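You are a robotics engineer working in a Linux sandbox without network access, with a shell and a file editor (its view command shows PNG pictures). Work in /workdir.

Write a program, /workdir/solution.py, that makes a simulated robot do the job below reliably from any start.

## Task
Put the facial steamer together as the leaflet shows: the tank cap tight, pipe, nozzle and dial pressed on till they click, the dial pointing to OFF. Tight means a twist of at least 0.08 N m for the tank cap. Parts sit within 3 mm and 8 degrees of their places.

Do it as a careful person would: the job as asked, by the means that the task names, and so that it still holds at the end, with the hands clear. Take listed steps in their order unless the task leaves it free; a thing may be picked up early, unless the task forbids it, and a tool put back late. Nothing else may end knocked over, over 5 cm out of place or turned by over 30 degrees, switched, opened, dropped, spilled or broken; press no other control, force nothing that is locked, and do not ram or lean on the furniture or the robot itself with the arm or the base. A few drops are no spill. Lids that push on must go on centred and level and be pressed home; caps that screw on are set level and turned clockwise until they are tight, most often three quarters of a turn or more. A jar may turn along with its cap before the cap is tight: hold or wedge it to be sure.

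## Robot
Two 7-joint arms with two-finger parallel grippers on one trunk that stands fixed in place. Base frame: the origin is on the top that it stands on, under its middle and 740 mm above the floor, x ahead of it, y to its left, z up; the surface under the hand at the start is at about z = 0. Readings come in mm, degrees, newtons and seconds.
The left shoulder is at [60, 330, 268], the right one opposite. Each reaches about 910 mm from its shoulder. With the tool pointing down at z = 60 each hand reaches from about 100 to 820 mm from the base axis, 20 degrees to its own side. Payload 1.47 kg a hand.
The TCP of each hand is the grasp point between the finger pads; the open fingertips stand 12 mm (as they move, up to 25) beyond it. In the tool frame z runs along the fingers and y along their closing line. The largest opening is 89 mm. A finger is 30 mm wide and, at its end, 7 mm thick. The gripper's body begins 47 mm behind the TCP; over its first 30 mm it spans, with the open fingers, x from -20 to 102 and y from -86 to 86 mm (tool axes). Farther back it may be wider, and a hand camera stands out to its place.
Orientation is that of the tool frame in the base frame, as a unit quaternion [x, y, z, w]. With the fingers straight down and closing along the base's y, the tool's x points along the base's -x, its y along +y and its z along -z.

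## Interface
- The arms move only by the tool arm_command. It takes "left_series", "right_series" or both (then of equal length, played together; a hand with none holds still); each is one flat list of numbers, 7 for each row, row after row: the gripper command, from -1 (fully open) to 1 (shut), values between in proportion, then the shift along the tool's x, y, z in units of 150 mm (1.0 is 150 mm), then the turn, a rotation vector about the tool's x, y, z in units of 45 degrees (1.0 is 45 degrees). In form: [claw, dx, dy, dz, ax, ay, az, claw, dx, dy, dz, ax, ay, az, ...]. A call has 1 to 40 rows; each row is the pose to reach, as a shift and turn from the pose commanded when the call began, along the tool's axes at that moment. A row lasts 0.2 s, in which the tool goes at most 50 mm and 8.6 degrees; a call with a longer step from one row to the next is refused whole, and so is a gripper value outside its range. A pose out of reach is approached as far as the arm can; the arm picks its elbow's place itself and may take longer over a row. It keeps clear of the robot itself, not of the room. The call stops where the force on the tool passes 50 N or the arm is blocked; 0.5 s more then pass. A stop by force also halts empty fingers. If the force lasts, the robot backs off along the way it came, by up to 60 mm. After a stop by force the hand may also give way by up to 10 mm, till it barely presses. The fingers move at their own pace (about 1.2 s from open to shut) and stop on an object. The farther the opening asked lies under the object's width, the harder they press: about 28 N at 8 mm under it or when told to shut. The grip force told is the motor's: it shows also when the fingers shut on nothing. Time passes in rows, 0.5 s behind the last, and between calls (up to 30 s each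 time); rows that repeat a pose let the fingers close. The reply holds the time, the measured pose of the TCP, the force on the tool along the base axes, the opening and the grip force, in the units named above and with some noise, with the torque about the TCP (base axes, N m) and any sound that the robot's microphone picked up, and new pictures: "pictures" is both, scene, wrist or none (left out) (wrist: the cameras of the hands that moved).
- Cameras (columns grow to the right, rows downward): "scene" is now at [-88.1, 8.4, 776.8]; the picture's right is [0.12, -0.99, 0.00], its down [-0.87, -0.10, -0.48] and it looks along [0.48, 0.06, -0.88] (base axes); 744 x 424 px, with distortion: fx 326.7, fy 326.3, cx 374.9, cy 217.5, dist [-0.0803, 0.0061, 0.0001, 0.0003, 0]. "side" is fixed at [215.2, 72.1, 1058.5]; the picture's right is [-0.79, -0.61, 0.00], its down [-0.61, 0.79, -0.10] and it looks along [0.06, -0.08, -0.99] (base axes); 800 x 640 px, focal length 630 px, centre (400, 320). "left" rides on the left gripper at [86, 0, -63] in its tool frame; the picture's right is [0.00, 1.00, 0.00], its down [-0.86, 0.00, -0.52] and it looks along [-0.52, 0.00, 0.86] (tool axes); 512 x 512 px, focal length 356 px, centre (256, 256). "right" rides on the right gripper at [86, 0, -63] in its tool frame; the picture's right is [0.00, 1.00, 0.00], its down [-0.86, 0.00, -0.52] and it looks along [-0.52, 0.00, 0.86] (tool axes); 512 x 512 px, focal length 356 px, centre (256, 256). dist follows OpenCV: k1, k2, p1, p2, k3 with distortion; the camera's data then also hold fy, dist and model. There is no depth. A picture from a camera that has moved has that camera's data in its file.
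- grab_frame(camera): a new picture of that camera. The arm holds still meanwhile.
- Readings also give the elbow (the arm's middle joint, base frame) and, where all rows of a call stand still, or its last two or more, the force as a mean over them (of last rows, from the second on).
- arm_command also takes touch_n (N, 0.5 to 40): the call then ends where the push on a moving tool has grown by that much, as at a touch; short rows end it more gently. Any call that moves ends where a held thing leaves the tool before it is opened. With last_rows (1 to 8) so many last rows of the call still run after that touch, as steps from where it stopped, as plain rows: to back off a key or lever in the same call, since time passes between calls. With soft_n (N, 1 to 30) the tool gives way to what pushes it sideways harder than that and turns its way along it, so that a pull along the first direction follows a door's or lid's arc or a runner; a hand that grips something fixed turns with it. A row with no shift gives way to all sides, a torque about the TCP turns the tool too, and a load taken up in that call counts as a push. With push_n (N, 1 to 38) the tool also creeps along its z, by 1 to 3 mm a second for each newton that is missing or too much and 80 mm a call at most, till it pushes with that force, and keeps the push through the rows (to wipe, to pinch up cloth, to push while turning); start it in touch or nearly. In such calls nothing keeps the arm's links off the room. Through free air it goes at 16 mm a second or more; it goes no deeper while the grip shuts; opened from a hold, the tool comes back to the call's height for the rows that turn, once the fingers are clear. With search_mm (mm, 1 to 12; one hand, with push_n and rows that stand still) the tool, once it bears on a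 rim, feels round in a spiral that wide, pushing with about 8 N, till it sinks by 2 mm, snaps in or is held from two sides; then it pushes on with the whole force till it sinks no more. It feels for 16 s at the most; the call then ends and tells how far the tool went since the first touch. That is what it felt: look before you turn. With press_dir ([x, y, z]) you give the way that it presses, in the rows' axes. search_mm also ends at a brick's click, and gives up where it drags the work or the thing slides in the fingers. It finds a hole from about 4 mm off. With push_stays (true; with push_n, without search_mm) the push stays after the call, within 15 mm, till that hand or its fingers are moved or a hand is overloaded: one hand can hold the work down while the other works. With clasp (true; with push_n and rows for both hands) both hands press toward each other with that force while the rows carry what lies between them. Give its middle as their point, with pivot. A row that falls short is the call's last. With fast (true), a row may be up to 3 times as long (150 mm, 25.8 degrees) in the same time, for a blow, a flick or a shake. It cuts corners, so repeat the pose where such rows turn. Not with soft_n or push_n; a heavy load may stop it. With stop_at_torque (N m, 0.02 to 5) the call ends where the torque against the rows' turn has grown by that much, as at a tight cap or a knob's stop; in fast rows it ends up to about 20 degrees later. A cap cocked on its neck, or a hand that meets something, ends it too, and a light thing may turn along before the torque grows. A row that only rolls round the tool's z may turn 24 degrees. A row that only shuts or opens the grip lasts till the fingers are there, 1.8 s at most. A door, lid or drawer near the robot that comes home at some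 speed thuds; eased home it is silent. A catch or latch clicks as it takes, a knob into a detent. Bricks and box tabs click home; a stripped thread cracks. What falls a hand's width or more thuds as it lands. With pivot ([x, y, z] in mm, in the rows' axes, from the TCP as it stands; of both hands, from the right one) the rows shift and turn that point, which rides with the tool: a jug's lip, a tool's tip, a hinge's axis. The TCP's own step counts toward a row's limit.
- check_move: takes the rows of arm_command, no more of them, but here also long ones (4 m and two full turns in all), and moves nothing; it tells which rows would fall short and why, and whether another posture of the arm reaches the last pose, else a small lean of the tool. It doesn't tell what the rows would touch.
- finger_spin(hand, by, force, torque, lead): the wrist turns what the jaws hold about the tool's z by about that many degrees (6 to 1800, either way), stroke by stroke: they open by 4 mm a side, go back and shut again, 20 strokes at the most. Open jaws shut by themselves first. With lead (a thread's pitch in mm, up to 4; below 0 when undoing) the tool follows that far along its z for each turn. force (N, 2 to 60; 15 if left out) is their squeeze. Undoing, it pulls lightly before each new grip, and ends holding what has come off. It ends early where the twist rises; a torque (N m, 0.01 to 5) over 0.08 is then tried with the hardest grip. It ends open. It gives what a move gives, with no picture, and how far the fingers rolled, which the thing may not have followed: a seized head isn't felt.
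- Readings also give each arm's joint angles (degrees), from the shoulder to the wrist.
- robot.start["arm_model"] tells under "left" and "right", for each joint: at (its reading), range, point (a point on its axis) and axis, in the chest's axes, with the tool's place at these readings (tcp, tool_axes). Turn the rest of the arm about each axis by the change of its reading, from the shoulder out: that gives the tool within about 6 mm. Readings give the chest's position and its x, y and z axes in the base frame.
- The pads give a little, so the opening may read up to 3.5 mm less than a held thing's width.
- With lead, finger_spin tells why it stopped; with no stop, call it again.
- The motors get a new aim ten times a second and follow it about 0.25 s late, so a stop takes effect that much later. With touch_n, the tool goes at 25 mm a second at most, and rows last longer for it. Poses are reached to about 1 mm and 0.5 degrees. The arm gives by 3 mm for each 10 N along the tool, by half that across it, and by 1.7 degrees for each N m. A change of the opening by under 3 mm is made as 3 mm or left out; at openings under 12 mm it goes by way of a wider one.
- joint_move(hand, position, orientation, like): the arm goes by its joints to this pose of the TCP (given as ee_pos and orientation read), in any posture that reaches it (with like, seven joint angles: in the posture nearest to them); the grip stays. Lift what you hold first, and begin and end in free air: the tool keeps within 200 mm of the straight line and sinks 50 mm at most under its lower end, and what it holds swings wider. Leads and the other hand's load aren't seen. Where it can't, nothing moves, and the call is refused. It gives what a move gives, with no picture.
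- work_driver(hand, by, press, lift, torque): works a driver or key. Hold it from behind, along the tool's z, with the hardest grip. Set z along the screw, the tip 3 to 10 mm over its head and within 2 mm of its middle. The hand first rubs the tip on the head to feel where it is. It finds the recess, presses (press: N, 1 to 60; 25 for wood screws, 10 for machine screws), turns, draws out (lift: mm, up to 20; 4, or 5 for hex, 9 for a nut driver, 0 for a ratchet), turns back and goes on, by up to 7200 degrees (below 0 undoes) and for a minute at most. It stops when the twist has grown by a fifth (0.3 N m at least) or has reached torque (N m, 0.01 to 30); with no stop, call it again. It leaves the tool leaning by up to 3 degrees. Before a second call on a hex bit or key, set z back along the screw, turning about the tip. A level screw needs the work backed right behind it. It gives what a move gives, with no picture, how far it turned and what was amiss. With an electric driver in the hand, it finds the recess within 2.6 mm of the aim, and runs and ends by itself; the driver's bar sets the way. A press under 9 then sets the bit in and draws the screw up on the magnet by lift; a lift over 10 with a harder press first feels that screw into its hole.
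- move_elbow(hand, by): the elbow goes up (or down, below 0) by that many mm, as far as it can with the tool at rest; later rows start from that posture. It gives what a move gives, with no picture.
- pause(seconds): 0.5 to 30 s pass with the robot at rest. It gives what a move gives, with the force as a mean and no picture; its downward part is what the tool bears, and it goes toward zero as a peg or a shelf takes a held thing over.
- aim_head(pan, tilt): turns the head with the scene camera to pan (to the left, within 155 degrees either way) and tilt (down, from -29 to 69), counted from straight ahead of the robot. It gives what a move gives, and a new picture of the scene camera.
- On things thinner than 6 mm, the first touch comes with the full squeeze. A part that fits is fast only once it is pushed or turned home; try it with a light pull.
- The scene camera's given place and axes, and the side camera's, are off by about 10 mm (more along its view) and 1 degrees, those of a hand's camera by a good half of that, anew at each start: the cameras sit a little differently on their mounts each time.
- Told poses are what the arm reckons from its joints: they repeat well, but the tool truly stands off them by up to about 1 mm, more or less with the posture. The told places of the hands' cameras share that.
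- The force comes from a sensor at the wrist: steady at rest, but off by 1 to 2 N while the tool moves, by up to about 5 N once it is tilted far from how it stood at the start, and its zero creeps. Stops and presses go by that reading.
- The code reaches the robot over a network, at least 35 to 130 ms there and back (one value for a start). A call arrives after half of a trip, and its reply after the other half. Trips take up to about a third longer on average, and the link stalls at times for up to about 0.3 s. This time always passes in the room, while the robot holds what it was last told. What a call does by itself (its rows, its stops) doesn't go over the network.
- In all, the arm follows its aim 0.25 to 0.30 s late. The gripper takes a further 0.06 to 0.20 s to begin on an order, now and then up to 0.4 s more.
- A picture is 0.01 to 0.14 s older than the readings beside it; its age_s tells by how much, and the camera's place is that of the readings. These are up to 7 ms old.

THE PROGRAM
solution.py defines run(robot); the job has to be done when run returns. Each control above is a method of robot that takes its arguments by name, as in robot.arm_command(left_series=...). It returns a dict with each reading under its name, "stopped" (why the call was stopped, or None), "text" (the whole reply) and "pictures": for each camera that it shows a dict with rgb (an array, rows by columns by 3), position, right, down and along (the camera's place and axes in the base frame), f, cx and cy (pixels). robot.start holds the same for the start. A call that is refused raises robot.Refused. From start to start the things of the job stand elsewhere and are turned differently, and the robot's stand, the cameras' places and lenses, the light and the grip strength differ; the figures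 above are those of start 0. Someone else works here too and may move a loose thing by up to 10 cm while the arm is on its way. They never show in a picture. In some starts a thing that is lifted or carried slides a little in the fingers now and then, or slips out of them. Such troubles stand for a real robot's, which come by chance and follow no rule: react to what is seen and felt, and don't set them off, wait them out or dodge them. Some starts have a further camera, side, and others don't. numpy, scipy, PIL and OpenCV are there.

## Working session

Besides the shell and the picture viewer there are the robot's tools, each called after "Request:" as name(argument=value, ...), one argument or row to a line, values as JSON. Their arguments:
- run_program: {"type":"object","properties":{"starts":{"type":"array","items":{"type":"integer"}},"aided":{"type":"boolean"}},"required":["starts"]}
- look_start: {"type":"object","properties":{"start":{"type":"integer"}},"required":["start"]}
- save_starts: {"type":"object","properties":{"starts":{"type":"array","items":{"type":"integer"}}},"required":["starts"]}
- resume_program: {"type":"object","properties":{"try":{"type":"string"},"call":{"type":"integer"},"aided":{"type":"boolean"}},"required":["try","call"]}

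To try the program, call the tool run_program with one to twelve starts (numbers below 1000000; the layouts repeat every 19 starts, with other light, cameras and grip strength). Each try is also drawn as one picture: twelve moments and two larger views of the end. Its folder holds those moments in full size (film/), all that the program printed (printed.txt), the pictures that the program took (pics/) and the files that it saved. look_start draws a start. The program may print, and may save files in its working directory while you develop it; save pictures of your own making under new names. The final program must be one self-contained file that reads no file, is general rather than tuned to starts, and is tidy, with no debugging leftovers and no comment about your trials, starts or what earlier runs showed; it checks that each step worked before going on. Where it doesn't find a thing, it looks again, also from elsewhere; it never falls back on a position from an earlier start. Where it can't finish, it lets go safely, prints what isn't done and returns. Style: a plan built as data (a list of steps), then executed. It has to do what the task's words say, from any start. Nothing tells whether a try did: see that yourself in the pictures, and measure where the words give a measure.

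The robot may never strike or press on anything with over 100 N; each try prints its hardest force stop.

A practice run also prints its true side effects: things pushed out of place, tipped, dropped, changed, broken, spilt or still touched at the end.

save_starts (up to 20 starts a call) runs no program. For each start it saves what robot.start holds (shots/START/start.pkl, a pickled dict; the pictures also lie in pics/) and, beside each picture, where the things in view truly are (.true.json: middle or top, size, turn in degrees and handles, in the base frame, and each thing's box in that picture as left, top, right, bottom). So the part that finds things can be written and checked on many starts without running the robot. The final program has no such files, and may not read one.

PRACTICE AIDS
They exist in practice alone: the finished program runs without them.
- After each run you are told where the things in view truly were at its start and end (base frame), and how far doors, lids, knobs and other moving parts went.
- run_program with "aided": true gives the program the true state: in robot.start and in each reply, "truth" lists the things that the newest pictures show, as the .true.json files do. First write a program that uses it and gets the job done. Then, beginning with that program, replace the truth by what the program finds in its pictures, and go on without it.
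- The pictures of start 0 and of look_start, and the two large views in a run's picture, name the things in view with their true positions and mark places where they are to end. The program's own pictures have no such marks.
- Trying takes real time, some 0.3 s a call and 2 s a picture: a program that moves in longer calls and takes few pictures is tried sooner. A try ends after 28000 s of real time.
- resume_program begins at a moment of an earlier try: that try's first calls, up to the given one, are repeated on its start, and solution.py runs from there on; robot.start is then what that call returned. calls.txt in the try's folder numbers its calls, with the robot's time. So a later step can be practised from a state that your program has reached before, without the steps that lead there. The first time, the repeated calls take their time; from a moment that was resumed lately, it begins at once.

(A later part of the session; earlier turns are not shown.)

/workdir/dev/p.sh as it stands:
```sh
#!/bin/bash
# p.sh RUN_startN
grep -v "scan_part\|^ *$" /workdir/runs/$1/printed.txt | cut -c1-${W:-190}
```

View /workdir/dev/a.png

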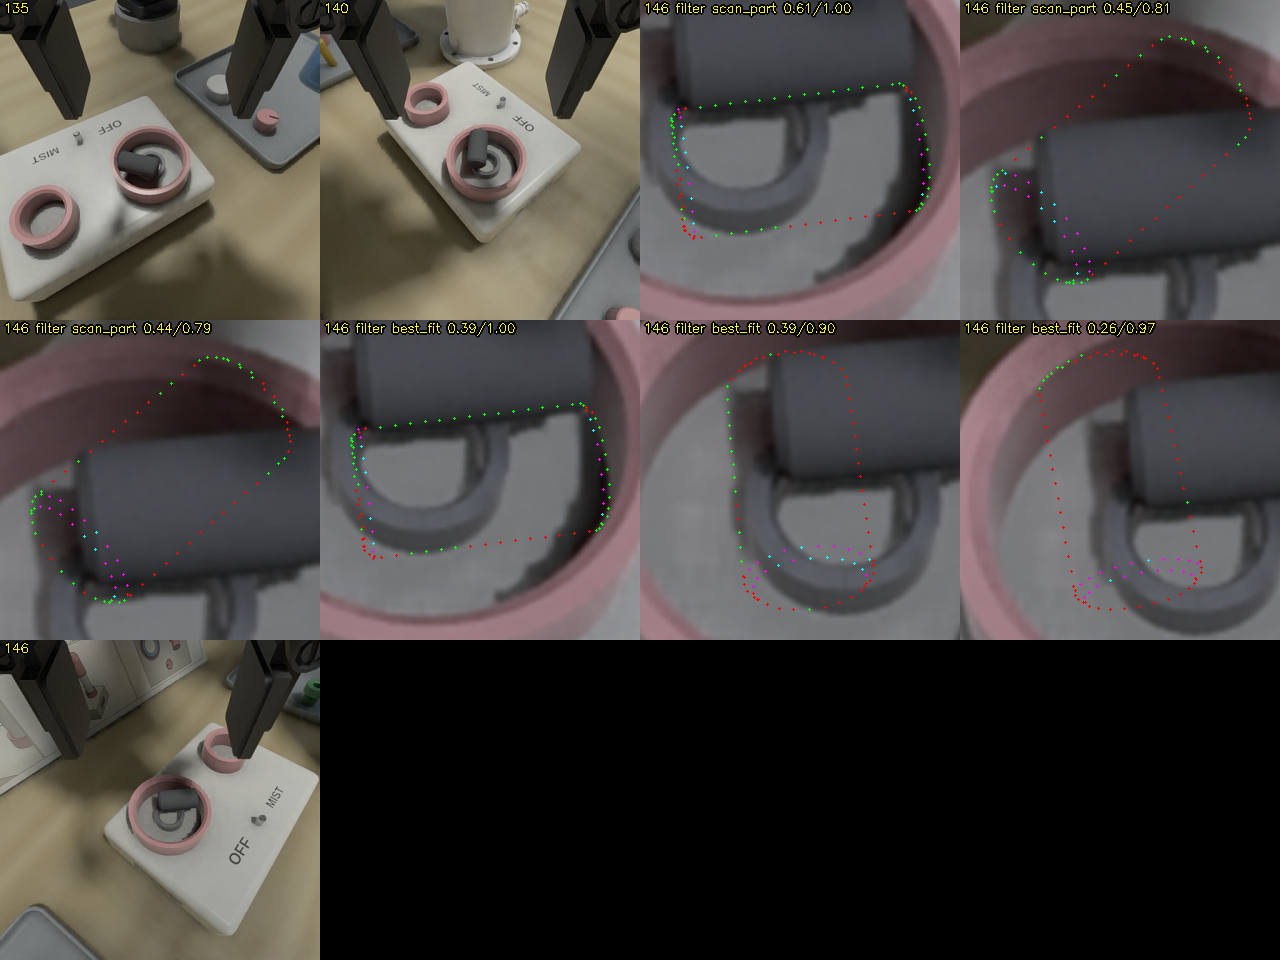

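```bash
cd /workdir && cat src/c_vision.py; sed -n '/^class Relief/,$p' src/a_geom.py; grep -n "^def \|^class " src/a_geom.py
```

```text
# ----------------------------------------------------------------------------
# Seeing: a thing's edges are projected into a picture and compared with it
# ----------------------------------------------------------------------------

CHANNELS = np.array([(0.33, 0.33, 0.33), (1.5, -2.1, 0.6), (0.3, 0.9, -1.2)], np.float32)  # light, red, yellow
HUES = {"yellow": (0, 0, 1), "green": (0, -1, 0), "blue": (0, -0.5, -0.85), "pink": (0, 1, 0),
        "dark": (-1, 0, 0), "grey": (0, 0, -1)}     # how the channels differ from those of what is round it
SHADES = {"yellow": (0.09, 0.94), "green": (-0.86, 0.29), "blue": (-0.22, -0.52), "pink": (0.47, 0.08),
          "dark": (0, 0), "white": (0, 0)}          # red and yellow as shares of the light
CLEAR_EDGE = 0.035  # the change per pixel, as a share of the brightness
NOISE_FLOOR = 100   # the least brightness that counts, in units of the picture's noise
DIRECTIONS = 16
SCAN_POINTS = 70


def told_camera(picture):
    camera = np.eye(4)
    camera[:3, :3] = Rotation.from_matrix(np.c_[picture["right"], picture["down"], picture["along"]]).as_matrix()
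    camera[:3, 3] = picture["position"]
    return camera


class View:
    """A picture without distortion or colour cast, the pose of its camera, and the scene of the hand that bears it."""

    def __init__(self, picture, camera, white=1.0, own=()):
        self.camera, self.eye, self.own = camera, camera[:3, 3], list(own)
        self.focal = np.array([picture["f"], picture.get("fy", picture["f"])])
        self.centre = np.array([picture["cx"], picture["cy"]]) - 0.5
        rgb = (np.asarray(picture["rgb"]) / white).astype(np.float32)
        if "dist" in picture:
            lens = np.eye(3)
            lens[:2] = np.c_[np.diag(self.focal), self.centre]
            rgb = cv2.undistort(rgb, lens, np.asarray(picture["dist"], float))
        self.colours = cv2.GaussianBlur(rgb @ CHANNELS.T, (0, 0), 0.6)
        self.size = np.array(rgb.shape[1::-1])
        red = self.colours[..., 1]
        self.noise = float(np.median(np.abs(red - cv2.GaussianBlur(red, (0, 0), 1.5))))

    def depth(self, points):
        return (points - self.eye) @ self.camera[:3, 2]

    def scale(self, point):
        """The size of a pixel at this point."""
        return max(float(self.depth(point)), 60.0) / self.focal[0]

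    def project(self, points):
        local = (points - self.eye) @ self.camera[:3, :3]
        return local[..., :2] / np.maximum(local[..., 2:], 1.0) * self.focal + self.centre

    def rays(self, pixels):
        return np.c_[(pixels - self.centre) / self.focal, np.ones(len(pixels))] @ self.camera[:3, :3].T

    def shows(self, pixels, margin=4):
        return ((pixels >= margin) & (pixels < self.size - margin)).all(axis=-1)

    def sample(self, pixels):
        at = [pixels[..., 1], pixels[..., 0]]
        return np.stack([map_coordinates(self.colours[..., k], at, order=1, mode="nearest") for k in range(3)], -1)

    def colour(self, points):
        """The usual colour in each group of points."""
        return np.median(self.sample(self.project(points)), axis=-2)

    def tinted(self, points, tints):
        """Whether each group of points has one of these tints."""
        colour = self.colour(points)
        shade = colour[..., 1:] / (colour[..., :1] + 5)
        return np.any([np.linalg.norm(shade - SHADES[tint], axis=-1) < 0.25 + 0.35 * math.hypot(*SHADES[tint])
                       for tint in tints], axis=0)


@dataclass
class Outline:
    """The edges of a thing that a view should show."""
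    points: np.ndarray      # in the thing's frame
    normals: np.ndarray     # in the picture, away from the side that has the hue
    hues: np.ndarray        # the colour that falls off along the normal; zero where it is not known
    rim: np.ndarray         # whether the edge parts two solids, or one from the background
    trust: np.ndarray
    shown: float            # the share of its edges that are neither hidden nor outside the picture


def outline(view, model, where, others=(), spacing=4.0):
    """The outline of a model at a pose, behind the other things of a scene, with a point every few pixels."""
    scene, step = placed(model, where), spacing * view.scale(where[:3, 3])
    others = [item for item in others if all(item[0] is not solid for solid, _ in model)]
    pieces = []
    for solid, frame in scene:
        along, direction = solid.lines(apply(inverse(frame), view.eye), step)
        pieces.append((apply(frame, along), apply(frame, along + 0.1 * direction),
                       np.full(len(along), solid.trust), np.full(len(along), solid.smooth)))
    points, ahead, trust, smooth = map(np.concatenate, zip(*pieces))
    pixels, depth = view.project(points), view.depth(points)
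    normals = (view.project(ahead) - pixels)[:, ::-1] * (1, -1)
    normals /= np.linalg.norm(normals, axis=1, keepdims=True) + 1e-9
    depths, tints = (found.reshape(3, -1) for found in
                     cast(scene, view.eye, view.rays(np.vstack([pixels, pixels - normals, pixels + normals]))))
    rim, hues, flip = tints[1] != tints[2], np.zeros((len(points), 3)), np.zeros(len(points), bool)
    facing = (depths[0] > depth - 1.0) & (rim | ~smooth)
    keep = facing & view.shows(pixels) & (cast(others, view.eye, view.rays(pixels))[0] > depth - 1.0)
    for tint, hue in reversed(HUES.items()):
        tinted = rim & (tints[1:] == tint).any(axis=0)
        hues[tinted], flip[tinted] = hue, tints[2, tinted] == tint
    normals[flip] *= -1
    return Outline(apply(inverse(where), points[keep]), normals[keep], hues[keep], rim[keep], trust[keep],
                   keep.sum() / max(facing.sum(), 1))


def edge_strength(fall, hues):
    """How strongly a fall of colour across an edge speaks for it."""
    plain = np.linalg.norm(fall, axis=-1)
    return np.where(hues.any(axis=-1), np.maximum(0.15 * plain + (fall * hues).sum(axis=-1), 0), plain)


def find_edges(view, shape, where, reach):
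    """For each point of an outline, how far along its normal the picture has an edge, and how clear it is."""
    pixels = view.project(apply(where, shape.points))
    steps = np.arange(-reach - 1.5, reach + 1.6, 0.5)
    across = pixels[:, None] + steps[:, None] * shape.normals[:, None]
    along = shape.normals[:, None, ::-1] * (1, -1)
    profile = sum(view.sample(across + shift * along) for shift in (-1.2, 0, 1.2)) / 3
    light = np.maximum(profile[..., :1].mean(axis=1, keepdims=True) + 20, NOISE_FLOOR * view.noise)
    fall = (profile[:, :-4] - profile[:, 4:]) / (2 * light)
    beyond = profile[:, -3:].mean(axis=1, keepdims=True)
    fall[..., 1:] -= fall[..., :1] * beyond[..., 1:] / (beyond[..., :1] + 5)  # a shadow changes no hue
    strength = edge_strength(fall, shape.hues[:, None])
    before, middle, after = strength[:, :-2], strength[:, 1:-1], strength[:, 2:]
    peaks = np.where((middle >= before) & (middle > after), middle, 0)
    pick = np.arange(len(pixels)), (peaks * np.exp(-(steps[3:-3] / reach) ** 2)).argmax(axis=1)
    bend = np.minimum(before[pick] - 2 * middle[pick] + after[pick], -1e-9)
    offsets = steps[3:-3][pick[1]] + np.clip(0.25 * (before[pick] - after[pick]) / bend, -0.25, 0.25)
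    return offsets, np.tanh(peaks[pick] / CLEAR_EDGE) ** 2


class Match:
    """The edges that one view shows of a thing, as lines on which the points of its outline should lie."""

    def __init__(self, view, model, where, others=(), reach=3.0):
        self.view, self.shape = view, outline(view, model, where, [*others, *view.own])
        offsets, clearness = find_edges(view, self.shape, where, reach)
        self.lines = self.across(where) + offsets
        self.counts = self.shape.trust * np.where(self.shape.rim, 1.0, 0.5)
        self.weights = clearness * self.counts
        self.hits = clearness * (np.abs(offsets) < 0.7 + 0.3 / self.shape.trust / view.scale(where[:3, 3]))

    def across(self, where):
        return (self.view.project(apply(where, self.shape.points)) * self.shape.normals).sum(axis=1)

    def misfit(self, where, scatter):
        """Residuals in units of their scatter, with the far ones played down."""
        error = (self.across(where) - self.lines) / scatter
        return np.sqrt(self.weights * np.log1p(error ** 2)) * np.sign(error)

    def clearness(self):
        """The share of the outline that has a clear edge anywhere within reach."""
        return float(self.weights.sum() / (self.counts.sum() + 1e-6))

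    def support(self):
        """The share of the outline, and of its rim above all, that has a clear edge close by."""
        counts = self.shape.trust * np.where(self.shape.rim, 1.0, 0.15)
        return float(counts @ self.hits / (counts.sum() + 1e-6))

    def evidence(self):
        """Grows with each edge that is found and falls with each that is not; tells look-alikes apart."""
        return float(self.shape.trust @ (self.hits - 0.4))


@dataclass
class Sighting:
    pose: np.ndarray
    support: float
    shown: float
    evidence: float


def nudged(where, change):
    """The pose after a shift and a turn about its origin, both along the base axes."""
    return pose(where[:3, 3] + change[:3], change[3:]) @ pose(-where[:3, 3]) @ where


def refine(views, model, guess, others, slack, reach=4.0, axes=ORIGIN):
    """The pose near guess that fits the views best; slack tells how unsure it is along and about each of the axes."""
    slack = np.array(slack, float)
    spread = (np.kron(np.eye(2), axes[:3, :3]) * slack)[:, slack > 0]
    change, where = np.zeros(spread.shape[1]), guess

    def residuals(trial, matches, scatter):
        moved = nudged(guess, spread @ trial)
        return np.concatenate([match.misfit(moved, scatter) for match in matches] + [trial])

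    for pixels in (reach, reach, (reach + 2) / 2, 2.0):
        matches = [Match(view, model, where, others, pixels) for view in views]
        change = least_squares(residuals, change, args=(matches, pixels / 4), max_nfev=8).x
        where = nudged(guess, spread @ change)
    matches = [Match(view, model, where, others) for view in views]
    shown = np.array([match.shape.shown for match in matches])
    support = shown @ [match.support() for match in matches] / (shown.sum() + 1e-6)
    return Sighting(where, float(support), float(shown.max()), sum(match.evidence() for match in matches))


class EdgeMaps:
    """A shrunken picture's answer to edges of each direction and hue that lie within a pixel of each place."""

    def __init__(self, view, shrink):
        self.view, self.shrink = view, shrink
        small = cv2.resize(view.colours, None, fx=1 / shrink, fy=1 / shrink, interpolation=cv2.INTER_AREA)
        light = np.maximum(small[..., :1], 0) + 20
        relative = np.dstack([np.log(light), small[..., 1:] / light])
        self.slopes = [cv2.Sobel(relative, cv2.CV_32F, *order, scale=1 / 8) for order in ((1, 0), (0, 1))]
        self.maps = {}

    def answer(self, hue, direction):
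        if (hue, direction) not in self.maps:
            cos, sin, _ = heading(direction * 360 / DIRECTIONS).astype(np.float32)
            (x, y), colour = self.slopes, np.array(hue, np.float32)
            along = sin * x - cos * y
            strength = (edge_strength(-cos * x - sin * y, colour)
                        - (edge_strength(along, colour) + edge_strength(-along, colour)) / 2)
            answer = cv2.dilate(np.tanh(np.maximum(strength, 0) / (2 * CLEAR_EDGE)), np.ones((3, 3)))
            self.maps[hue, direction] = np.pad(answer, 1)
        return self.maps[hue, direction]

    def score(self, shape, rest, spots):
        """The mean answer to a sample of the outline's points, with the thing on each of the spots."""
        counts = np.cumsum(np.sqrt(shape.trust) * np.where(shape.rim, 1.0, 0.3))
        sample = np.searchsorted(counts, (np.arange(SCAN_POINTS) + 0.5) / SCAN_POINTS * counts[-1])
        limit = np.array(self.slopes[0].shape[1::-1]) + 1
        pixels = self.view.project(apply(rest, shape.points[sample])[:, None] + spots)
        cells = np.clip((pixels + 0.5) / self.shrink + 1, 0, limit).astype(int)
        total = sum(self.answer(tuple(hue), round(bearing(normal) * DIRECTIONS / 360) % DIRECTIONS)[at[:, 1], at[:, 0]]
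                    for at, normal, hue in zip(cells, shape.normals[sample], shape.hues[sample]))
        return total / SCAN_POINTS * shape.shown


def turns(rest, sweep, step, arm):
    """A rest turned through a sweep of yaws, so finely that a point at arm's length moves by little over a step."""
    count = max(1, math.ceil(sweep / math.degrees(1.5 * step / arm)))
    return [spun(sweep * ((k + 0.5) / count - 0.5)) @ rest for k in range(count)]


def scan(view, thing, rests, spots, step, count=3):
    """The few likeliest poses of a thing that has one of the rests on one of the spots."""
    spots = spots[view.shows(view.project(spots)) & (view.depth(spots) > 60)]
    if not len(spots):
        return []
    scale = view.scale(np.median(spots, axis=0))
    maps = EdgeMaps(view, max(1.0, step / scale / 2))
    spacing = max(3.0, (thing.radius + thing.height / 3) / scale / 6)
    tiles = np.unique(spots[:, :2] // (0.3 * scale * view.focal[0]), axis=0, return_inverse=True)[1].ravel()
    scores = np.zeros((len(rests), len(spots)))
    for tile, (row, rest) in product(range(tiles.max() + 1), enumerate(rests)):
        members = tiles == tile
        shape = outline(view, thing.model, shifted(rest, spots[members].mean(axis=0)), spacing=spacing)
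        if shape.shown > 0.4:
            scores[row, members] = maps.score(shape, rest, spots[members])
    found = []
    while len(found) < count and scores.max() > 0.25:
        row, column = np.unravel_index(scores.argmax(), scores.shape)
        found.append(shifted(rests[row], spots[column]))
        similar = [alike(rests[row], rest, math.inf, 40) for rest in rests]
        scores[np.ix_(similar, np.linalg.norm(spots - spots[column], axis=1) < 4 * step)] = 0
    return found


def solve_mount(shots, mount):
    """Where a camera sits on its wrist, from views of the body at rest.

    Each shot holds a view, the wrist's pose and the body's pose as that view alone gave it.
    Returns the mount, the body's pose and the least support that any view gives them.
    """
    spread = np.array([8, 8, 8, 0.8, 0.8, 0.8, 50, 50, 20])
    views, wrists, poses = zip(*shots)
    last = poses[-1]

    def unpack(change):
        x, y, yaw = (change * spread)[6:]
        return (mount @ pose(*(change * spread)[:6].reshape(2, 3)),
                upright(last[0, 3] + x, last[1, 3] + y, 0, bearing(last[:, 0]) + yaw))

    def seen_as(change):
        seat, body = unpack(change)
        return [view.camera @ inverse(wrist @ seat) @ body for view, wrist in zip(views, wrists)]

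    def residuals(change, matches, scatter):
        return np.concatenate([m.misfit(where, scatter) for m, where in zip(matches, seen_as(change))] + [change])

    change = np.zeros(len(spread))
    for pixels, scatter in ((3, 8.0), (4, 1.0), (2, 0.5), (2, 0.4)):
        matches = [Match(view, BODY.model, where, reach=pixels) for view, where in zip(views, poses)]
        change = least_squares(residuals, change, args=(matches, scatter), max_nfev=15).x
        poses = seen_as(change)
    return (*unpack(change), min(Match(view, BODY.model, where).support() for view, where in zip(views, poses)))


def read_mark(view, dial):
    """The dial's pose, turned so that the dark line on its top lies along its -x; None if the line is not plain."""
    top = dial @ pose(UP * DIAL.height)
    rim = apply(top, circle(DIAL.radius - 2, 0, 4)[0])
    rays = rim - view.eye
    steep = -rays[:, 2] > 0.5 * np.linalg.norm(rays, axis=1)
    if not (steep & view.shows(view.project(rim)) & (cast(view.own, view.eye, rays)[0] > 0.99)).all():
        return None

    def levels(frame, points):
        return np.log(np.maximum(view.sample(view.project(apply(frame, points))) @ (1.0, 0.4, 0.0), 0) + 10)

    angles, radii, offsets = np.arange(0, 360, 2.0), np.arange(2.5, 9.6, 0.5), np.arange(-3, 3.1, 0.25)
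    round_top = levels(top, [[-heading(angle) * radius for radius in radii[3:]] for angle in angles]).mean(axis=1)
    dip = np.minimum(np.roll(round_top, 14), np.roll(round_top, -14)) - round_top
    if dip.max() < 0.12:
        return None
    yaw = angles[dip.argmax()]
    strip = levels(top @ spun(yaw), [[(-radius, -offset, 0) for offset in offsets] for radius in radii])
    dark = np.linspace(strip[:, 0], strip[:, -1], len(offsets)).T - strip
    weights = np.maximum(dark - dark.max(axis=1, keepdims=True) / 3, 1e-6)
    slope = np.polyfit(radii, weights @ offsets / weights.sum(axis=1), 1)[0]
    return dial @ spun(yaw + math.degrees(math.atan(slope)))
class Relief:
    """The heights of a scene, to tell how much room a hand has on its way down."""
    CELL, MARGINS, SKY = 2.0, 6, 1e5
    CORNER, CELLS = np.array([-200.0, -900.0]), np.array([500, 900])

    def __init__(self, scene):
        heights = np.zeros(self.CELLS, np.float32)
        for solid, where in scene:
            covered = self.cells(apply(where, solid.skin(10)))
            window = np.mgrid[tuple(map(slice, covered.min(axis=0) - 1, covered.max(axis=0) + 2))].reshape(2, -1)
            eye = np.r_[where[:2, 3], self.SKY]
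            rays = np.c_[(self.CORNER + self.CELL * window.T - eye[:2]) / self.SKY, -np.ones(window.shape[1])]
            np.maximum.at(heights, tuple(window), self.SKY - cast([(solid, where)], eye, rays)[0])
        self.widened = [cv2.dilate(heights, cv2.getStructuringElement(cv2.MORPH_ELLIPSE, (2 * k + 3,) * 2))
                        for k in range(self.MARGINS)]

    def cells(self, points):
        return np.clip(np.round((points[:, :2] - self.CORNER) / self.CELL), 1, self.CELLS - 2).astype(int)

    def room(self, points):
        """How far the points could stray sideways and still be above everything."""
        cells = tuple(self.cells(points).T)
        return self.CELL * sum((points[:, 2] > heights[cells] + 1).all() for heights in self.widened)
29:def pose(shift=(0, 0, 0), turn=(0, 0, 0)):
37:def upright(x, y, z, yaw=0.0):
41:def spun(yaw):
45:def tipped(angle):
49:def inverse(matrix):
53:def apply(matrix, points):
57:def shifted(matrix, shift):
62:def raised(matrix, rise):
66:def turn_of(matrix):
70:def bearing(vector):
74:def heading(angle):
78:def wrap(angle):
82:def tilt_of(matrix):
87:def stands(matrix):
91:def lies(matrix):
95:def angle_between(a, b):
99:def span(a, b):
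104:def gap(a, b):
109:def alike(a, b, shift, turn=360.0):
113:def distance(points, start, end):
120:def segment(start, end, spacing):
128:def circle(radius, height, spacing):
135:def patch(centre, reach, step):
146:class Turned:
196:class Box:
229:def turned(corners, tint, place=ORIGIN, **looks):
233:def block(low, high, **looks):
237:def placed(model, where):
241:def skin_of(model, spacing):
245:def cast(scene, eye, rays):
256:class Relief:
```

```bash
cd /workdir && W=170 dev/p.sh 039_start47 | sed -n '1300,1332p'; cat dev/st.py; for s in 39 56; do W=170 dev/p.sh 039_start$s | awk '/== step 9.0/{f=1} /== step 10.0/{f=0} f' | grep "PICK\|held\|TROUBLE\|truth\|see_aim\|== step" ; done; W=170 dev/p.sh 039_start42 | grep "PICK\|== step.*\.0"
```

```text
1087 t1954 r set_on>take>hunt>study>overlook>lower>feel [ 266.1 -531.3  150.1] yaw-148 j7 -66 F[-0.8 -0.3 -0.7] T[0.06, -0.11, -0.01] w70.3  
1088 LOOK r set_on>take>hunt>study>overlook>look [ 266.5 -531.3  150.2]
      fit filter study>best_fit>fit_part 0.10/1.00 e-51 at[ 248.5 -541.8    3.3] moved[-0.4  0.6 -0.7] mid err[  14.5 -376.8  -42.7] TILT90/0
1090 t1962 r set_on>take>hunt>overlook>fly>rise>move [ 266.7 -531.5  159. ] yaw-148 j7 -66 F[-0.5 -0.3 -0.7] T[0.04, -0.08, 0.0] w70.3  
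1091 t1966 r set_on>take>hunt>overlook>fly>move [305.6  -8.3 255.6] yaw-29 j7 -102 F[-0.3 -0.4 -0.5] T[0.07, -0.05, 0.0] w70.3  
1092 t1969 r set_on>take>hunt>overlook>fly>move [ 48.4 121.4 294.3] yaw19 j7 -111 F[-0.3 -0.3 -0.5] T[0.04, -0.04, 0.0] w70.3  
1093 LOOK r set_on>take>hunt>overlook>look [ 49.1 121.  294.5]
      fit filter take>hunt>fit_part 0.00/0.00 e0 at[ 234.3 -154.1   44.9] moved[0. 0. 0.] mid err[ 0.3 10.9 -1.1] TILT90/0
      fit filter take>hunt>fit_part 0.00/0.00 e0 at[ 234.3 -154.1   48.9] moved[0. 0. 0.] mid err[ 0.3 10.9  2.9] TILT90/0
      fit filter take>hunt>fit_part 0.00/0.00 e0 at[ 234.3 -154.1   52.9] moved[0. 0. 0.] mid err[ 0.3 10.9  6.9] TILT90/0
   check look>cheapest>in_reach>can_reach>reaches right hand would fall short: row 2, 3, 4 (row 2: the arm would meet the other arm; short by 8.0 mm and 7.0 degrees; no c
1096 t1980 r set_on>take>hunt>overlook>fly>move [191.1  40.3 294.8] yaw-138 j7 16 F[-0.4 -0.1 -0.5] T[0.02, -0.05, 0.0] w70.3  
1097 t1982 r set_on>take>hunt>overlook>fly>move [232.6  -3.1 294.9] yaw-201 j7 65 F[-0.4 -0.4 -0.7] T[0.06, -0.06, 0.02] w70.3  
1098 t1984 r set_on>take>hunt>overlook>fly>move>raise_elbow [232.7  -3.  294.8] yaw-200 j7 76 F[-0.5 -0.5 -0.4] T[0.08, -0.07, 0.01] w70.3  
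1099 LOOK r set_on>take>hunt>overlook>look [232.6  -2.9 294.9]
      fit filter take>hunt>fit_part 0.26/0.86 e-6 at[ 232.  -153.4   45.2] moved[-2.2  0.7  0.3] mid err[ 0.7 11.3 -1. ] TILT90/10
      fit filter take>hunt>fit_part 0.21/0.89 e-6 at[ 232.8 -153.4   48.9] moved[-1.5  0.7  0.1] mid err[ 1.  11.8  2.8] TILT90/8
      fit filter take>hunt>fit_part 0.29/1.00 e-7 at[ 233.3 -152.6   52.6] moved[-1.   1.5 -0.3] mid err[ 2.1 11.4  6.3] TILT90/11
1101 t1994 r set_on>take>hunt>study>overlook>fly>move [ 42.9 -83.  270. ] yaw-213 j7 101 F[-0.4 -0.2 -0.4] T[0.04, -0.05, 0.0] w70.3  
1102 t1995 r set_on>take>hunt>study>overlook>fly>move>raise_elbow [ 43.3 -82.6 270. ] yaw-213 j7 116 F[-0.5 -0.2 -0.7] T[0.04, -0.09, -0.01] w70.3  
1103 LOOK r set_on>take>hunt>study>overlook>look [ 43.3 -82.6 270.3]
1105 t1997 r set_on>take>hunt>study>overlook>fly>move [ 43.3 -82.6 270.3] yaw-213 j7 116 F[-0.4 -0.3 -0.7] T[0.05, -0.07, -0.01] w70.3  
1106 LOOK r set_on>take>hunt>study>overlook>look [ 43.3 -82.6 270.3]
1108 t1999 r set_on>take>hunt>study>overlook>fly>move [ 43.3 -82.6 270.3] yaw-213 j7 116 F[-0.3 -0.4 -0.6] T[0.07, -0.05, -0.01] w70.3  
1109 LOOK r set_on>take>hunt>study>overlook>look [ 43.3 -82.6 270.3]
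      fit filter study>best_fit>fit_part 0.22/1.00 e-22 at[-35.2 -35.2   0.9] moved[-3.6 -0.3  0.9] mid err[-269.2  129.8  -45.1] TILT90/0
      fit filter study>best_fit>fit_part 0.22/1.00 e-21 at[-35.2 -35.2   1. ] moved[-2.9 -0.4  1. ] mid err[-269.2  129.8  -45. ] TILT90/0
      fit filter study>best_fit>fit_part 0.70/1.00 e35 at[-34.8  -5.5   8.2] moved[ 3.1 -0.3  1.5] mid err[-254.7  159.3  -47.7] TILT90/70
      fit filter study>best_fit>fit_part 0.70/1.00 e35 at[-34.6  -5.6   8.5] moved[ 2.6 -0.5  1.4] mid err[-254.5  159.2  -47.4] TILT90/70
      fit filter study>best_fit>fit_part 0.70/1.00 e32 at[-25.1  -7.2  13. ] moved[ 2.5 -1.5  3.7] mid err[-274.   158.1  -46.1] TILT90/82
      fit filter study>best_fit>fit_part 0.69/1.00 e35 at[-34.6  -5.7   8.6] moved[ 3.1 -0.2  0.9] mid err[-254.5  159.2  -47.4] TILT90/70
      fit filter hunt>study>fit_part 0.68/1.00 e32 at[-34.   -6.    9.6] moved[ 0.5 -0.4  1.1] mid err[-254.   158.7  -46.1] TILT90/69
!! TROUBLE no hand can take the filter
# offline bench from a saved state
exec(open('/workdir/dev/v.py').read())
def unplain(v,b):
    k,x=v
    return {'thing':lambda:BY[x],'hand':lambda:b.hands[x=='right'],'array':lambda:np.array(x),'dict':lambda:{unplain(p,b):unplain(q,b) for p,q in x},'list':lambda:[unplain(p,b) for p in x],'set':lambda:{unplain(p,b) for p in x},'raw':lambda:x,'box':lambda:Box(*x),'load':lambda:Load(*[unplain(p,b) for p in x])}[k]()
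def bench_at(run,i,j,call=None):
    st=pickle.load(open(glob.glob(f'/workdir/runs/{run}*/states.pkl')[0],'rb'))
    k=[k for k in st if isinstance(k,tuple) and k[:2]==(i,j) and (call is None or k[2]==call)][0]
    b=Bench.__new__(Bench); b.hands=[Hand.__new__(Hand),Hand.__new__(Hand)]
    for o,d in zip((b,*b.hands),st[k]):
        for kk,v in d.items(): setattr(o,kk,unplain(v,b))
    return b
def why(ap,tool):
    h=ap.hand; w,s=h.wrist_angle(tool),h.stretch(tool)
    if abs(w)>WRIST_LIMIT: return 'wrist'
    if not FOLDED<s<STRETCHED: return 's%.0f'%s
    r=ap.relief.room(apply(tool,ap.skin))
    if not r: return 'room'
    l=ap.bench.leeway(tool)
    if l<=0: return 'l%.0f'%l
    return '%.0f/%.0f'%(ap.cost(tool),r)
== step 9.0 set_on nozzle (call 320, cpu 53)
      truth [236.0, -513.0, 41.0] -64.0 0 [4.0, 78.0]
   PICK nozzle right polar [-44.1 257.   53.1  70.3   0.    0.    0. ] stretch 184 leeway 17 tilt 0->0 purchase 24 cpu 53
      fit nozzle checked_view>see_held>fit 0.62/0.73 e35 at[ 201.4 -203.8  198.3] moved[-0.4  0.1 -0.8] err[-0.6  0.2 -0.7] -19.1
      fit nozzle checked_view>see_held>fit 0.62/0.74 e34 at[ 201.4 -203.8  198.3] moved[-0.4  0.1 -0.8] err[-0.6  0.2 -0.7] -14.2
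      fit nozzle checked_view>see_held>fit 0.61/0.75 e34 at[ 201.7 -203.8  198.6] moved[-0.1  0.1 -0.5] err[-0.3  0.2 -0.4] -7.7
      fit nozzle checked_view>see_held>fit 0.61/0.75 e33 at[ 201.6 -203.8  198.5] moved[-0.2  0.1 -0.6] err[-0.4  0.2 -0.5] 2.4
      fit nozzle checked_view>see_held>fit 0.61/0.74 e35 at[ 201.6 -203.8  198.5] moved[-0.2  0.1 -0.6] err[-0.4  0.2 -0.5] 9.2
      fit nozzle checked_view>see_held>fit 0.60/0.73 e32 at[ 201.5 -203.7  198.3] moved[-0.3  0.2 -0.8] err[-0.5  0.3 -0.7] 12.4
      fit nozzle checked_view>see_held>fit 0.60/0.73 e32 at[ 201.5 -203.8  198.4] moved[-0.3  0.1 -0.7] err[-0.5  0.2 -0.6] 15.6
      held nozzle before err[-0.2  0.1  0.1] 0.1 after err[-0.2  0.1  0.1] -19.1 
      fit nozzle checked_view>see_held>fit 0.65/0.67 e37 at[ 201.3 -204.   181.1] moved[-0.3 -0.  -0.3] err[-1.2  0.   0.1] -40.0
      fit nozzle checked_view>see_held>fit 0.63/0.70 e35 at[ 201.  -204.1  180.6] moved[-0.6 -0.1 -0.8] err[-1.5 -0.  -0.4] -30.5
      fit nozzle checked_view>see_held>fit 0.65/0.70 e38 at[ 201.1 -204.1  180.7] moved[-0.5 -0.1 -0.7] err[-1.4 -0.  -0.3] -25.4
      fit nozzle checked_view>see_held>fit 0.63/0.74 e37 at[ 201.1 -204.1  180.7] moved[-0.5 -0.1 -0.7] err[-1.4 -0.  -0.3] -15.0
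      fit nozzle checked_view>see_held>fit 0.62/0.74 e35 at[ 201.1 -204.1  180.8] moved[-0.5 -0.1 -0.6] err[-1.4 -0.  -0.2] -14.8
      fit nozzle checked_view>see_held>fit 0.62/0.75 e35 at[ 201.5 -204.   181.3] moved[-0.1  0.  -0.1] err[-1.   0.1  0.3] -3.7
      fit nozzle checked_view>see_held>fit 0.61/0.75 e34 at[ 201.6 -203.9  181.4] moved[-0.   0.1  0. ] err[-1.   0.1  0.4] -3.4
      held nozzle before err[-0.9  0.1  0.4] -19.2 after err[-0.9  0.1  0.4] -25.4 
== step 9.1 check_aim nozzle (call 347, cpu 55)
      truth [194.0, -208.0, 173.0] -64.0 1 [136.0, 211.0]
349 t611 r check_aim>see_aim>overlook>fly>rise>move [ 200.5 -204.3  265.6] yaw-155 j7 17 F[ 0.  -0.8 -0.8] T[0.11, 0.0, 0.0] w70.1  
350 t612 r check_aim>see_aim>overlook>fly>move [ 194.1 -206.5  281.5] yaw-158 j7 20 F[ 0.3 -0.9 -0.5] T[0.12, 0.07, 0.0] w70.1  
351 LOOK r check_aim>see_aim>overlook>look [ 194.2 -206.5  281.5]
      fit body check_aim>see_aim>see_body 0.85/1.00 e208 at[ 179.7 -160.    -0.1] moved[ 0.2  0.1 -0.1] err[-0.3  0.  -0.1] -0.1
      fit nozzle check_aim>see_aim 0.64/1.00 e32 at[ 201.7 -203.7  135.7] moved[ 0.1  0.3 -0.4] err[-0.4  0.3 -0.3] -19.3
!! TROUBLE the nozzle is 7 degrees off
== step 9.0 set_on nozzle (call 352, cpu 55)
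      truth [194.0, -208.0, 173.0] -64.0 1 [136.0, 211.0]
   PICK nozzle right polar [ 41.7 188.6 184.8 -35.    0.7   1.2   0. ] stretch 194 leeway 72 tilt 1->0 purchase 24 cpu 55
== step 9.1 check_aim nozzle (call 368, cpu 55)
      truth [193.0, -205.0, 173.0] -86.0 1 [136.0, 211.0]
370 t641 r check_aim>see_aim>overlook>fly>rise>move [ 200.9 -204.1  264.8] yaw-180 j7 36 F[ 0.  -0.9 -0.7] T[0.12, 0.01, 0.0] w70.1  
371 t642 r check_aim>see_aim>overlook>fly>move [ 193.8 -204.4  281. ] yaw-179 j7 36 F[ 0.1 -0.9 -0.9] T[0.11, 0.01, -0.01] w70.1  
372 LOOK r check_aim>see_aim>overlook>look [ 193.9 -204.4  280.9]
      fit body check_aim>see_aim>see_body 0.86/1.00 e207 at[ 179.6 -160.2   -0.2] moved[-0.  -0.2 -0.2] err[-0.4 -0.2 -0.2] -0.1
      fit nozzle check_aim>see_aim 0.83/1.00 e57 at[ 201.3 -204.   135.6] moved[-0.3  0.2 -0.3] err[-0.7  0.3 -0.4] 0.4
== step 9.2 press_home nozzle (call 372, cpu 56)
      truth [193.0, -205.0, 173.0] -86.0 1 [136.0, 211.0]
== step 9.0 set_on nozzle (call 388, cpu 67)
      truth [254.0, -498.0, 41.0] -51.0 0 [4.0, 78.0]
   PICK nozzle right polar [-39.  258.6  53.1  77.9  -0.    0.   -0. ] stretch 185 leeway 61 tilt 0->0 purchase 24 cpu 67
      fit nozzle checked_view>see_held>fit 0.57/0.77 e25 at[ 217.6 -251.9  198.1] moved[-0.3  0.3 -0.4] err[-0.1  0.1 -0.9] -18.0
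      fit nozzle checked_view>see_held>fit 0.60/0.78 e30 at[ 217.9 -252.   198.6] moved[-0.   0.2  0.1] err[ 0.2  0.1 -0.4] -9.8
      fit nozzle checked_view>see_held>fit 0.58/0.78 e28 at[ 217.7 -251.9  198.2] moved[-0.2  0.2 -0.3] err[-0.1  0.1 -0.8] -4.7
      fit nozzle checked_view>see_held>fit 0.60/0.78 e31 at[ 217.6 -251.9  198.1] moved[-0.3  0.3 -0.4] err[-0.2  0.1 -0.9] 0.2
      fit nozzle checked_view>see_held>fit 0.59/0.78 e29 at[ 217.6 -251.9  198.1] moved[-0.4  0.3 -0.4] err[-0.2  0.1 -0.9] 7.6
      fit nozzle checked_view>see_held>fit 0.58/0.79 e29 at[ 217.6 -251.9  198.1] moved[-0.4  0.3 -0.4] err[-0.2  0.2 -0.9] 11.1
      fit nozzle checked_view>see_held>fit 0.58/0.78 e29 at[ 217.6 -251.9  198.1] moved[-0.4  0.3 -0.4] err[-0.2  0.2 -0.9] 15.5
      held nozzle before err[ 0.2 -0.1 -0.5] 0.3 after err[ 0.2 -0.1 -0.5] 0.2 
      fit nozzle checked_view>see_held>fit 0.60/0.77 e31 at[ 217.8 -251.3  180.3] moved[-0.3  0.2 -0.5] err[-1.  -0.3 -0.7] -18.3
      fit nozzle checked_view>see_held>fit 0.59/0.79 e30 at[ 217.8 -251.3  180.3] moved[-0.3  0.2 -0.5] err[-0.9 -0.3 -0.7] -15.0
      fit nozzle checked_view>see_held>fit 0.60/0.78 e31 at[ 217.9 -251.3  180.4] moved[-0.3  0.2 -0.4] err[-0.9 -0.3 -0.6] -5.1
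      fit nozzle checked_view>see_held>fit 0.64/0.78 e36 at[ 217.9 -251.3  180.4] moved[-0.3  0.2 -0.4] err[-0.9 -0.3 -0.6] 0.4
      fit nozzle checked_view>see_held>fit 0.61/0.78 e32 at[ 217.8 -251.3  180.3] moved[-0.3  0.2 -0.5] err[-1.  -0.3 -0.7] 9.3
      fit nozzle checked_view>see_held>fit 0.61/0.79 e33 at[ 217.8 -251.3  180.3] moved[-0.4  0.3 -0.5] err[-1.  -0.3 -0.7] 11.0
      fit nozzle checked_view>see_held>fit 0.61/0.79 e34 at[ 217.8 -251.3  180.2] moved[-0.4  0.3 -0.6] err[-1.  -0.3 -0.8] 16.8
      held nozzle before err[-0.6 -0.5 -0.2] 0.2 after err[-0.6 -0.5 -0.2] 0.4 
== step 9.1 check_aim nozzle (call 413, cpu 68)
      truth [209.0, -248.0, 172.0] -109.0 2 [134.0, 210.0]
415 t635 r check_aim>see_aim>overlook>fly>rise>move [ 218.  -252.3  262.5] yaw-193 j7 35 F[-0.7  0.6  0.1] T[-0.08, -0.11, 0.0] w69.6  
416 t636 r check_aim>see_aim>overlook>fly>move [ 210.2 -249.3  281.4] yaw-194 j7 36 F[-0.5  0.3  0.1] T[-0.04, -0.09, 0.01] w69.6  
417 LOOK r check_aim>see_aim>overlook>look [ 210.3 -249.3  281.3]
      fit body check_aim>see_aim>see_body 0.79/1.00 e178 at[ 206.5 -203.5    0.1] moved[0.4 0.2 0.1] err[ 0.5 -0.5  0.1] 0.3
      fit nozzle check_aim>see_aim 0.90/1.00 e64 at[ 219.8 -251.6  135. ] moved[ 1.5 -0.4 -0.2] err[ 2.3 -0.7  1. ] -0.3
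!! TROUBLE the nozzle is 8 degrees off
== step 9.0 set_on nozzle (call 418, cpu 69)
      truth [209.0, -248.0, 172.0] -109.0 2 [134.0, 210.0]
   PICK nozzle right polar [ 26.8 175.4 184.  -46.1   0.5   3.8   0. ] stretch 181 leeway 51 tilt 4->0 purchase 24 cpu 69
== step 9.1 check_aim nozzle (call 434, cpu 69)
      truth [211.0, -249.0, 173.0] -103.0 2 [135.0, 211.0]
436 t662 r check_aim>see_aim>overlook>fly>rise>move [ 218.1 -251.9  262.7] yaw-192 j7 34 F[-0.4  0.3  0.2] T[-0.04, -0.06, 0.01] w70.1  
437 t663 r check_aim>see_aim>overlook>fly>move [ 210.8 -249.8  282.2] yaw-193 j7 35 F[-0.3  0.3  0. ] T[-0.04, -0.06, 0.01] w70.1  
438 LOOK r check_aim>see_aim>overlook>look [ 210.9 -249.8  282. ]
      fit body check_aim>see_aim>see_body 0.82/1.00 e190 at[ 206.4 -203.4    0. ] moved[-0.  0.  0.] err[ 0.4 -0.4  0. ] 0.5
      fit nozzle check_aim>see_aim 0.92/1.00 e68 at[ 219.4 -251.4  134.5] moved[ 1.  -0.2 -0.8] err[-0.4 -0.3 -0.5] 0.2
== step 9.2 press_home nozzle (call 438, cpu 70)
      truth [211.0, -249.0, 173.0] -103.0 2 [135.0, 211.0]
== step 0.0 find_body body (call 0, cpu 1)
== step 1.0 find_parts tray (call 46, cpu 26)
== step 2.0 make_room body (call 63, cpu 39)
== step 3.0 set_on filter (call 64, cpu 39)
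   PICK filter left polar [ -5.7 236.4  48.8 -39.3  -0.    0.   -0. ] stretch 163 leeway 99 tilt 0->0 purchase 8 cpu 40
== step 4.0 set_on tank (call 93, cpu 41)
   PICK tank left polar [ 10.6 228.9  76.7   4.4   0.    0.    0. ] stretch 163 leeway 117 tilt 0->0 purchase 22 cpu 42
== step 5.0 set_on cap (call 125, cpu 44)
   PICK cap left polar [-28.3 187.3  34.1 -61.7   0.    0.    0. ] stretch 112 leeway 66 tilt 0->0 purchase 10 cpu 44
== step 6.0 set_on pipe (call 222, cpu 46)
   PICK pipe right polar [  1.  227.6 115.9  -1.    0.    0.    0. ] stretch 179 leeway 83 tilt 0->0 purchase 0 cpu 47
== step 7.0 set_on basket (call 259, cpu 48)
   PICK basket right polar [ 45.9 224.3  48.4  -0.9   0.    0.    0. ] stretch 151 leeway 93 tilt 0->0 purchase 8 cpu 49
== step 8.0 set_on wick (call 294, cpu 50)
   PICK wick right polar [ 35.1 276.2  55.8   9.9   0.    0.    0. ] stretch 203 leeway 36 tilt 0->0 purchase 8 cpu 51
== step 9.0 set_on nozzle (call 325, cpu 52)
   PICK nozzle right polar [ 21.7 241.1  53.1   0.7   0.    0.    0. ] stretch 168 leeway 12 tilt 0->0 purchase 24 cpu 52
   PICK nozzle right polar [ 35.6 212.8  40.4 -43.3   0.    0.   -0. ] stretch 138 leeway 40 tilt 90->90 purchase 31 cpu 62
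   PICK nozzle right polar [ 25.2 206.   37.5 -86.4   0.  -30.    0. ] stretch 174 leeway 40 tilt 89->0 purchase 33 cpu 67
   PICK nozzle right polar [ 23.9 203.8  53.2 -38.9  -0.    0.   -0. ] stretch 132 leeway 51 tilt 0->0 purchase 24 cpu 71
== step 10.0 set_on dial (call 511, cpu 75)
   PICK dial left polar [-18.9 248.2  36.  123.3   0.  -22.    0. ] stretch 137 leeway 101 tilt 0->0 purchase 9 cpu 76
== step 11.0 check_aim dial (call 559, cpu 78)
== step 12.0 park_both body (call 565, cpu 78)
```

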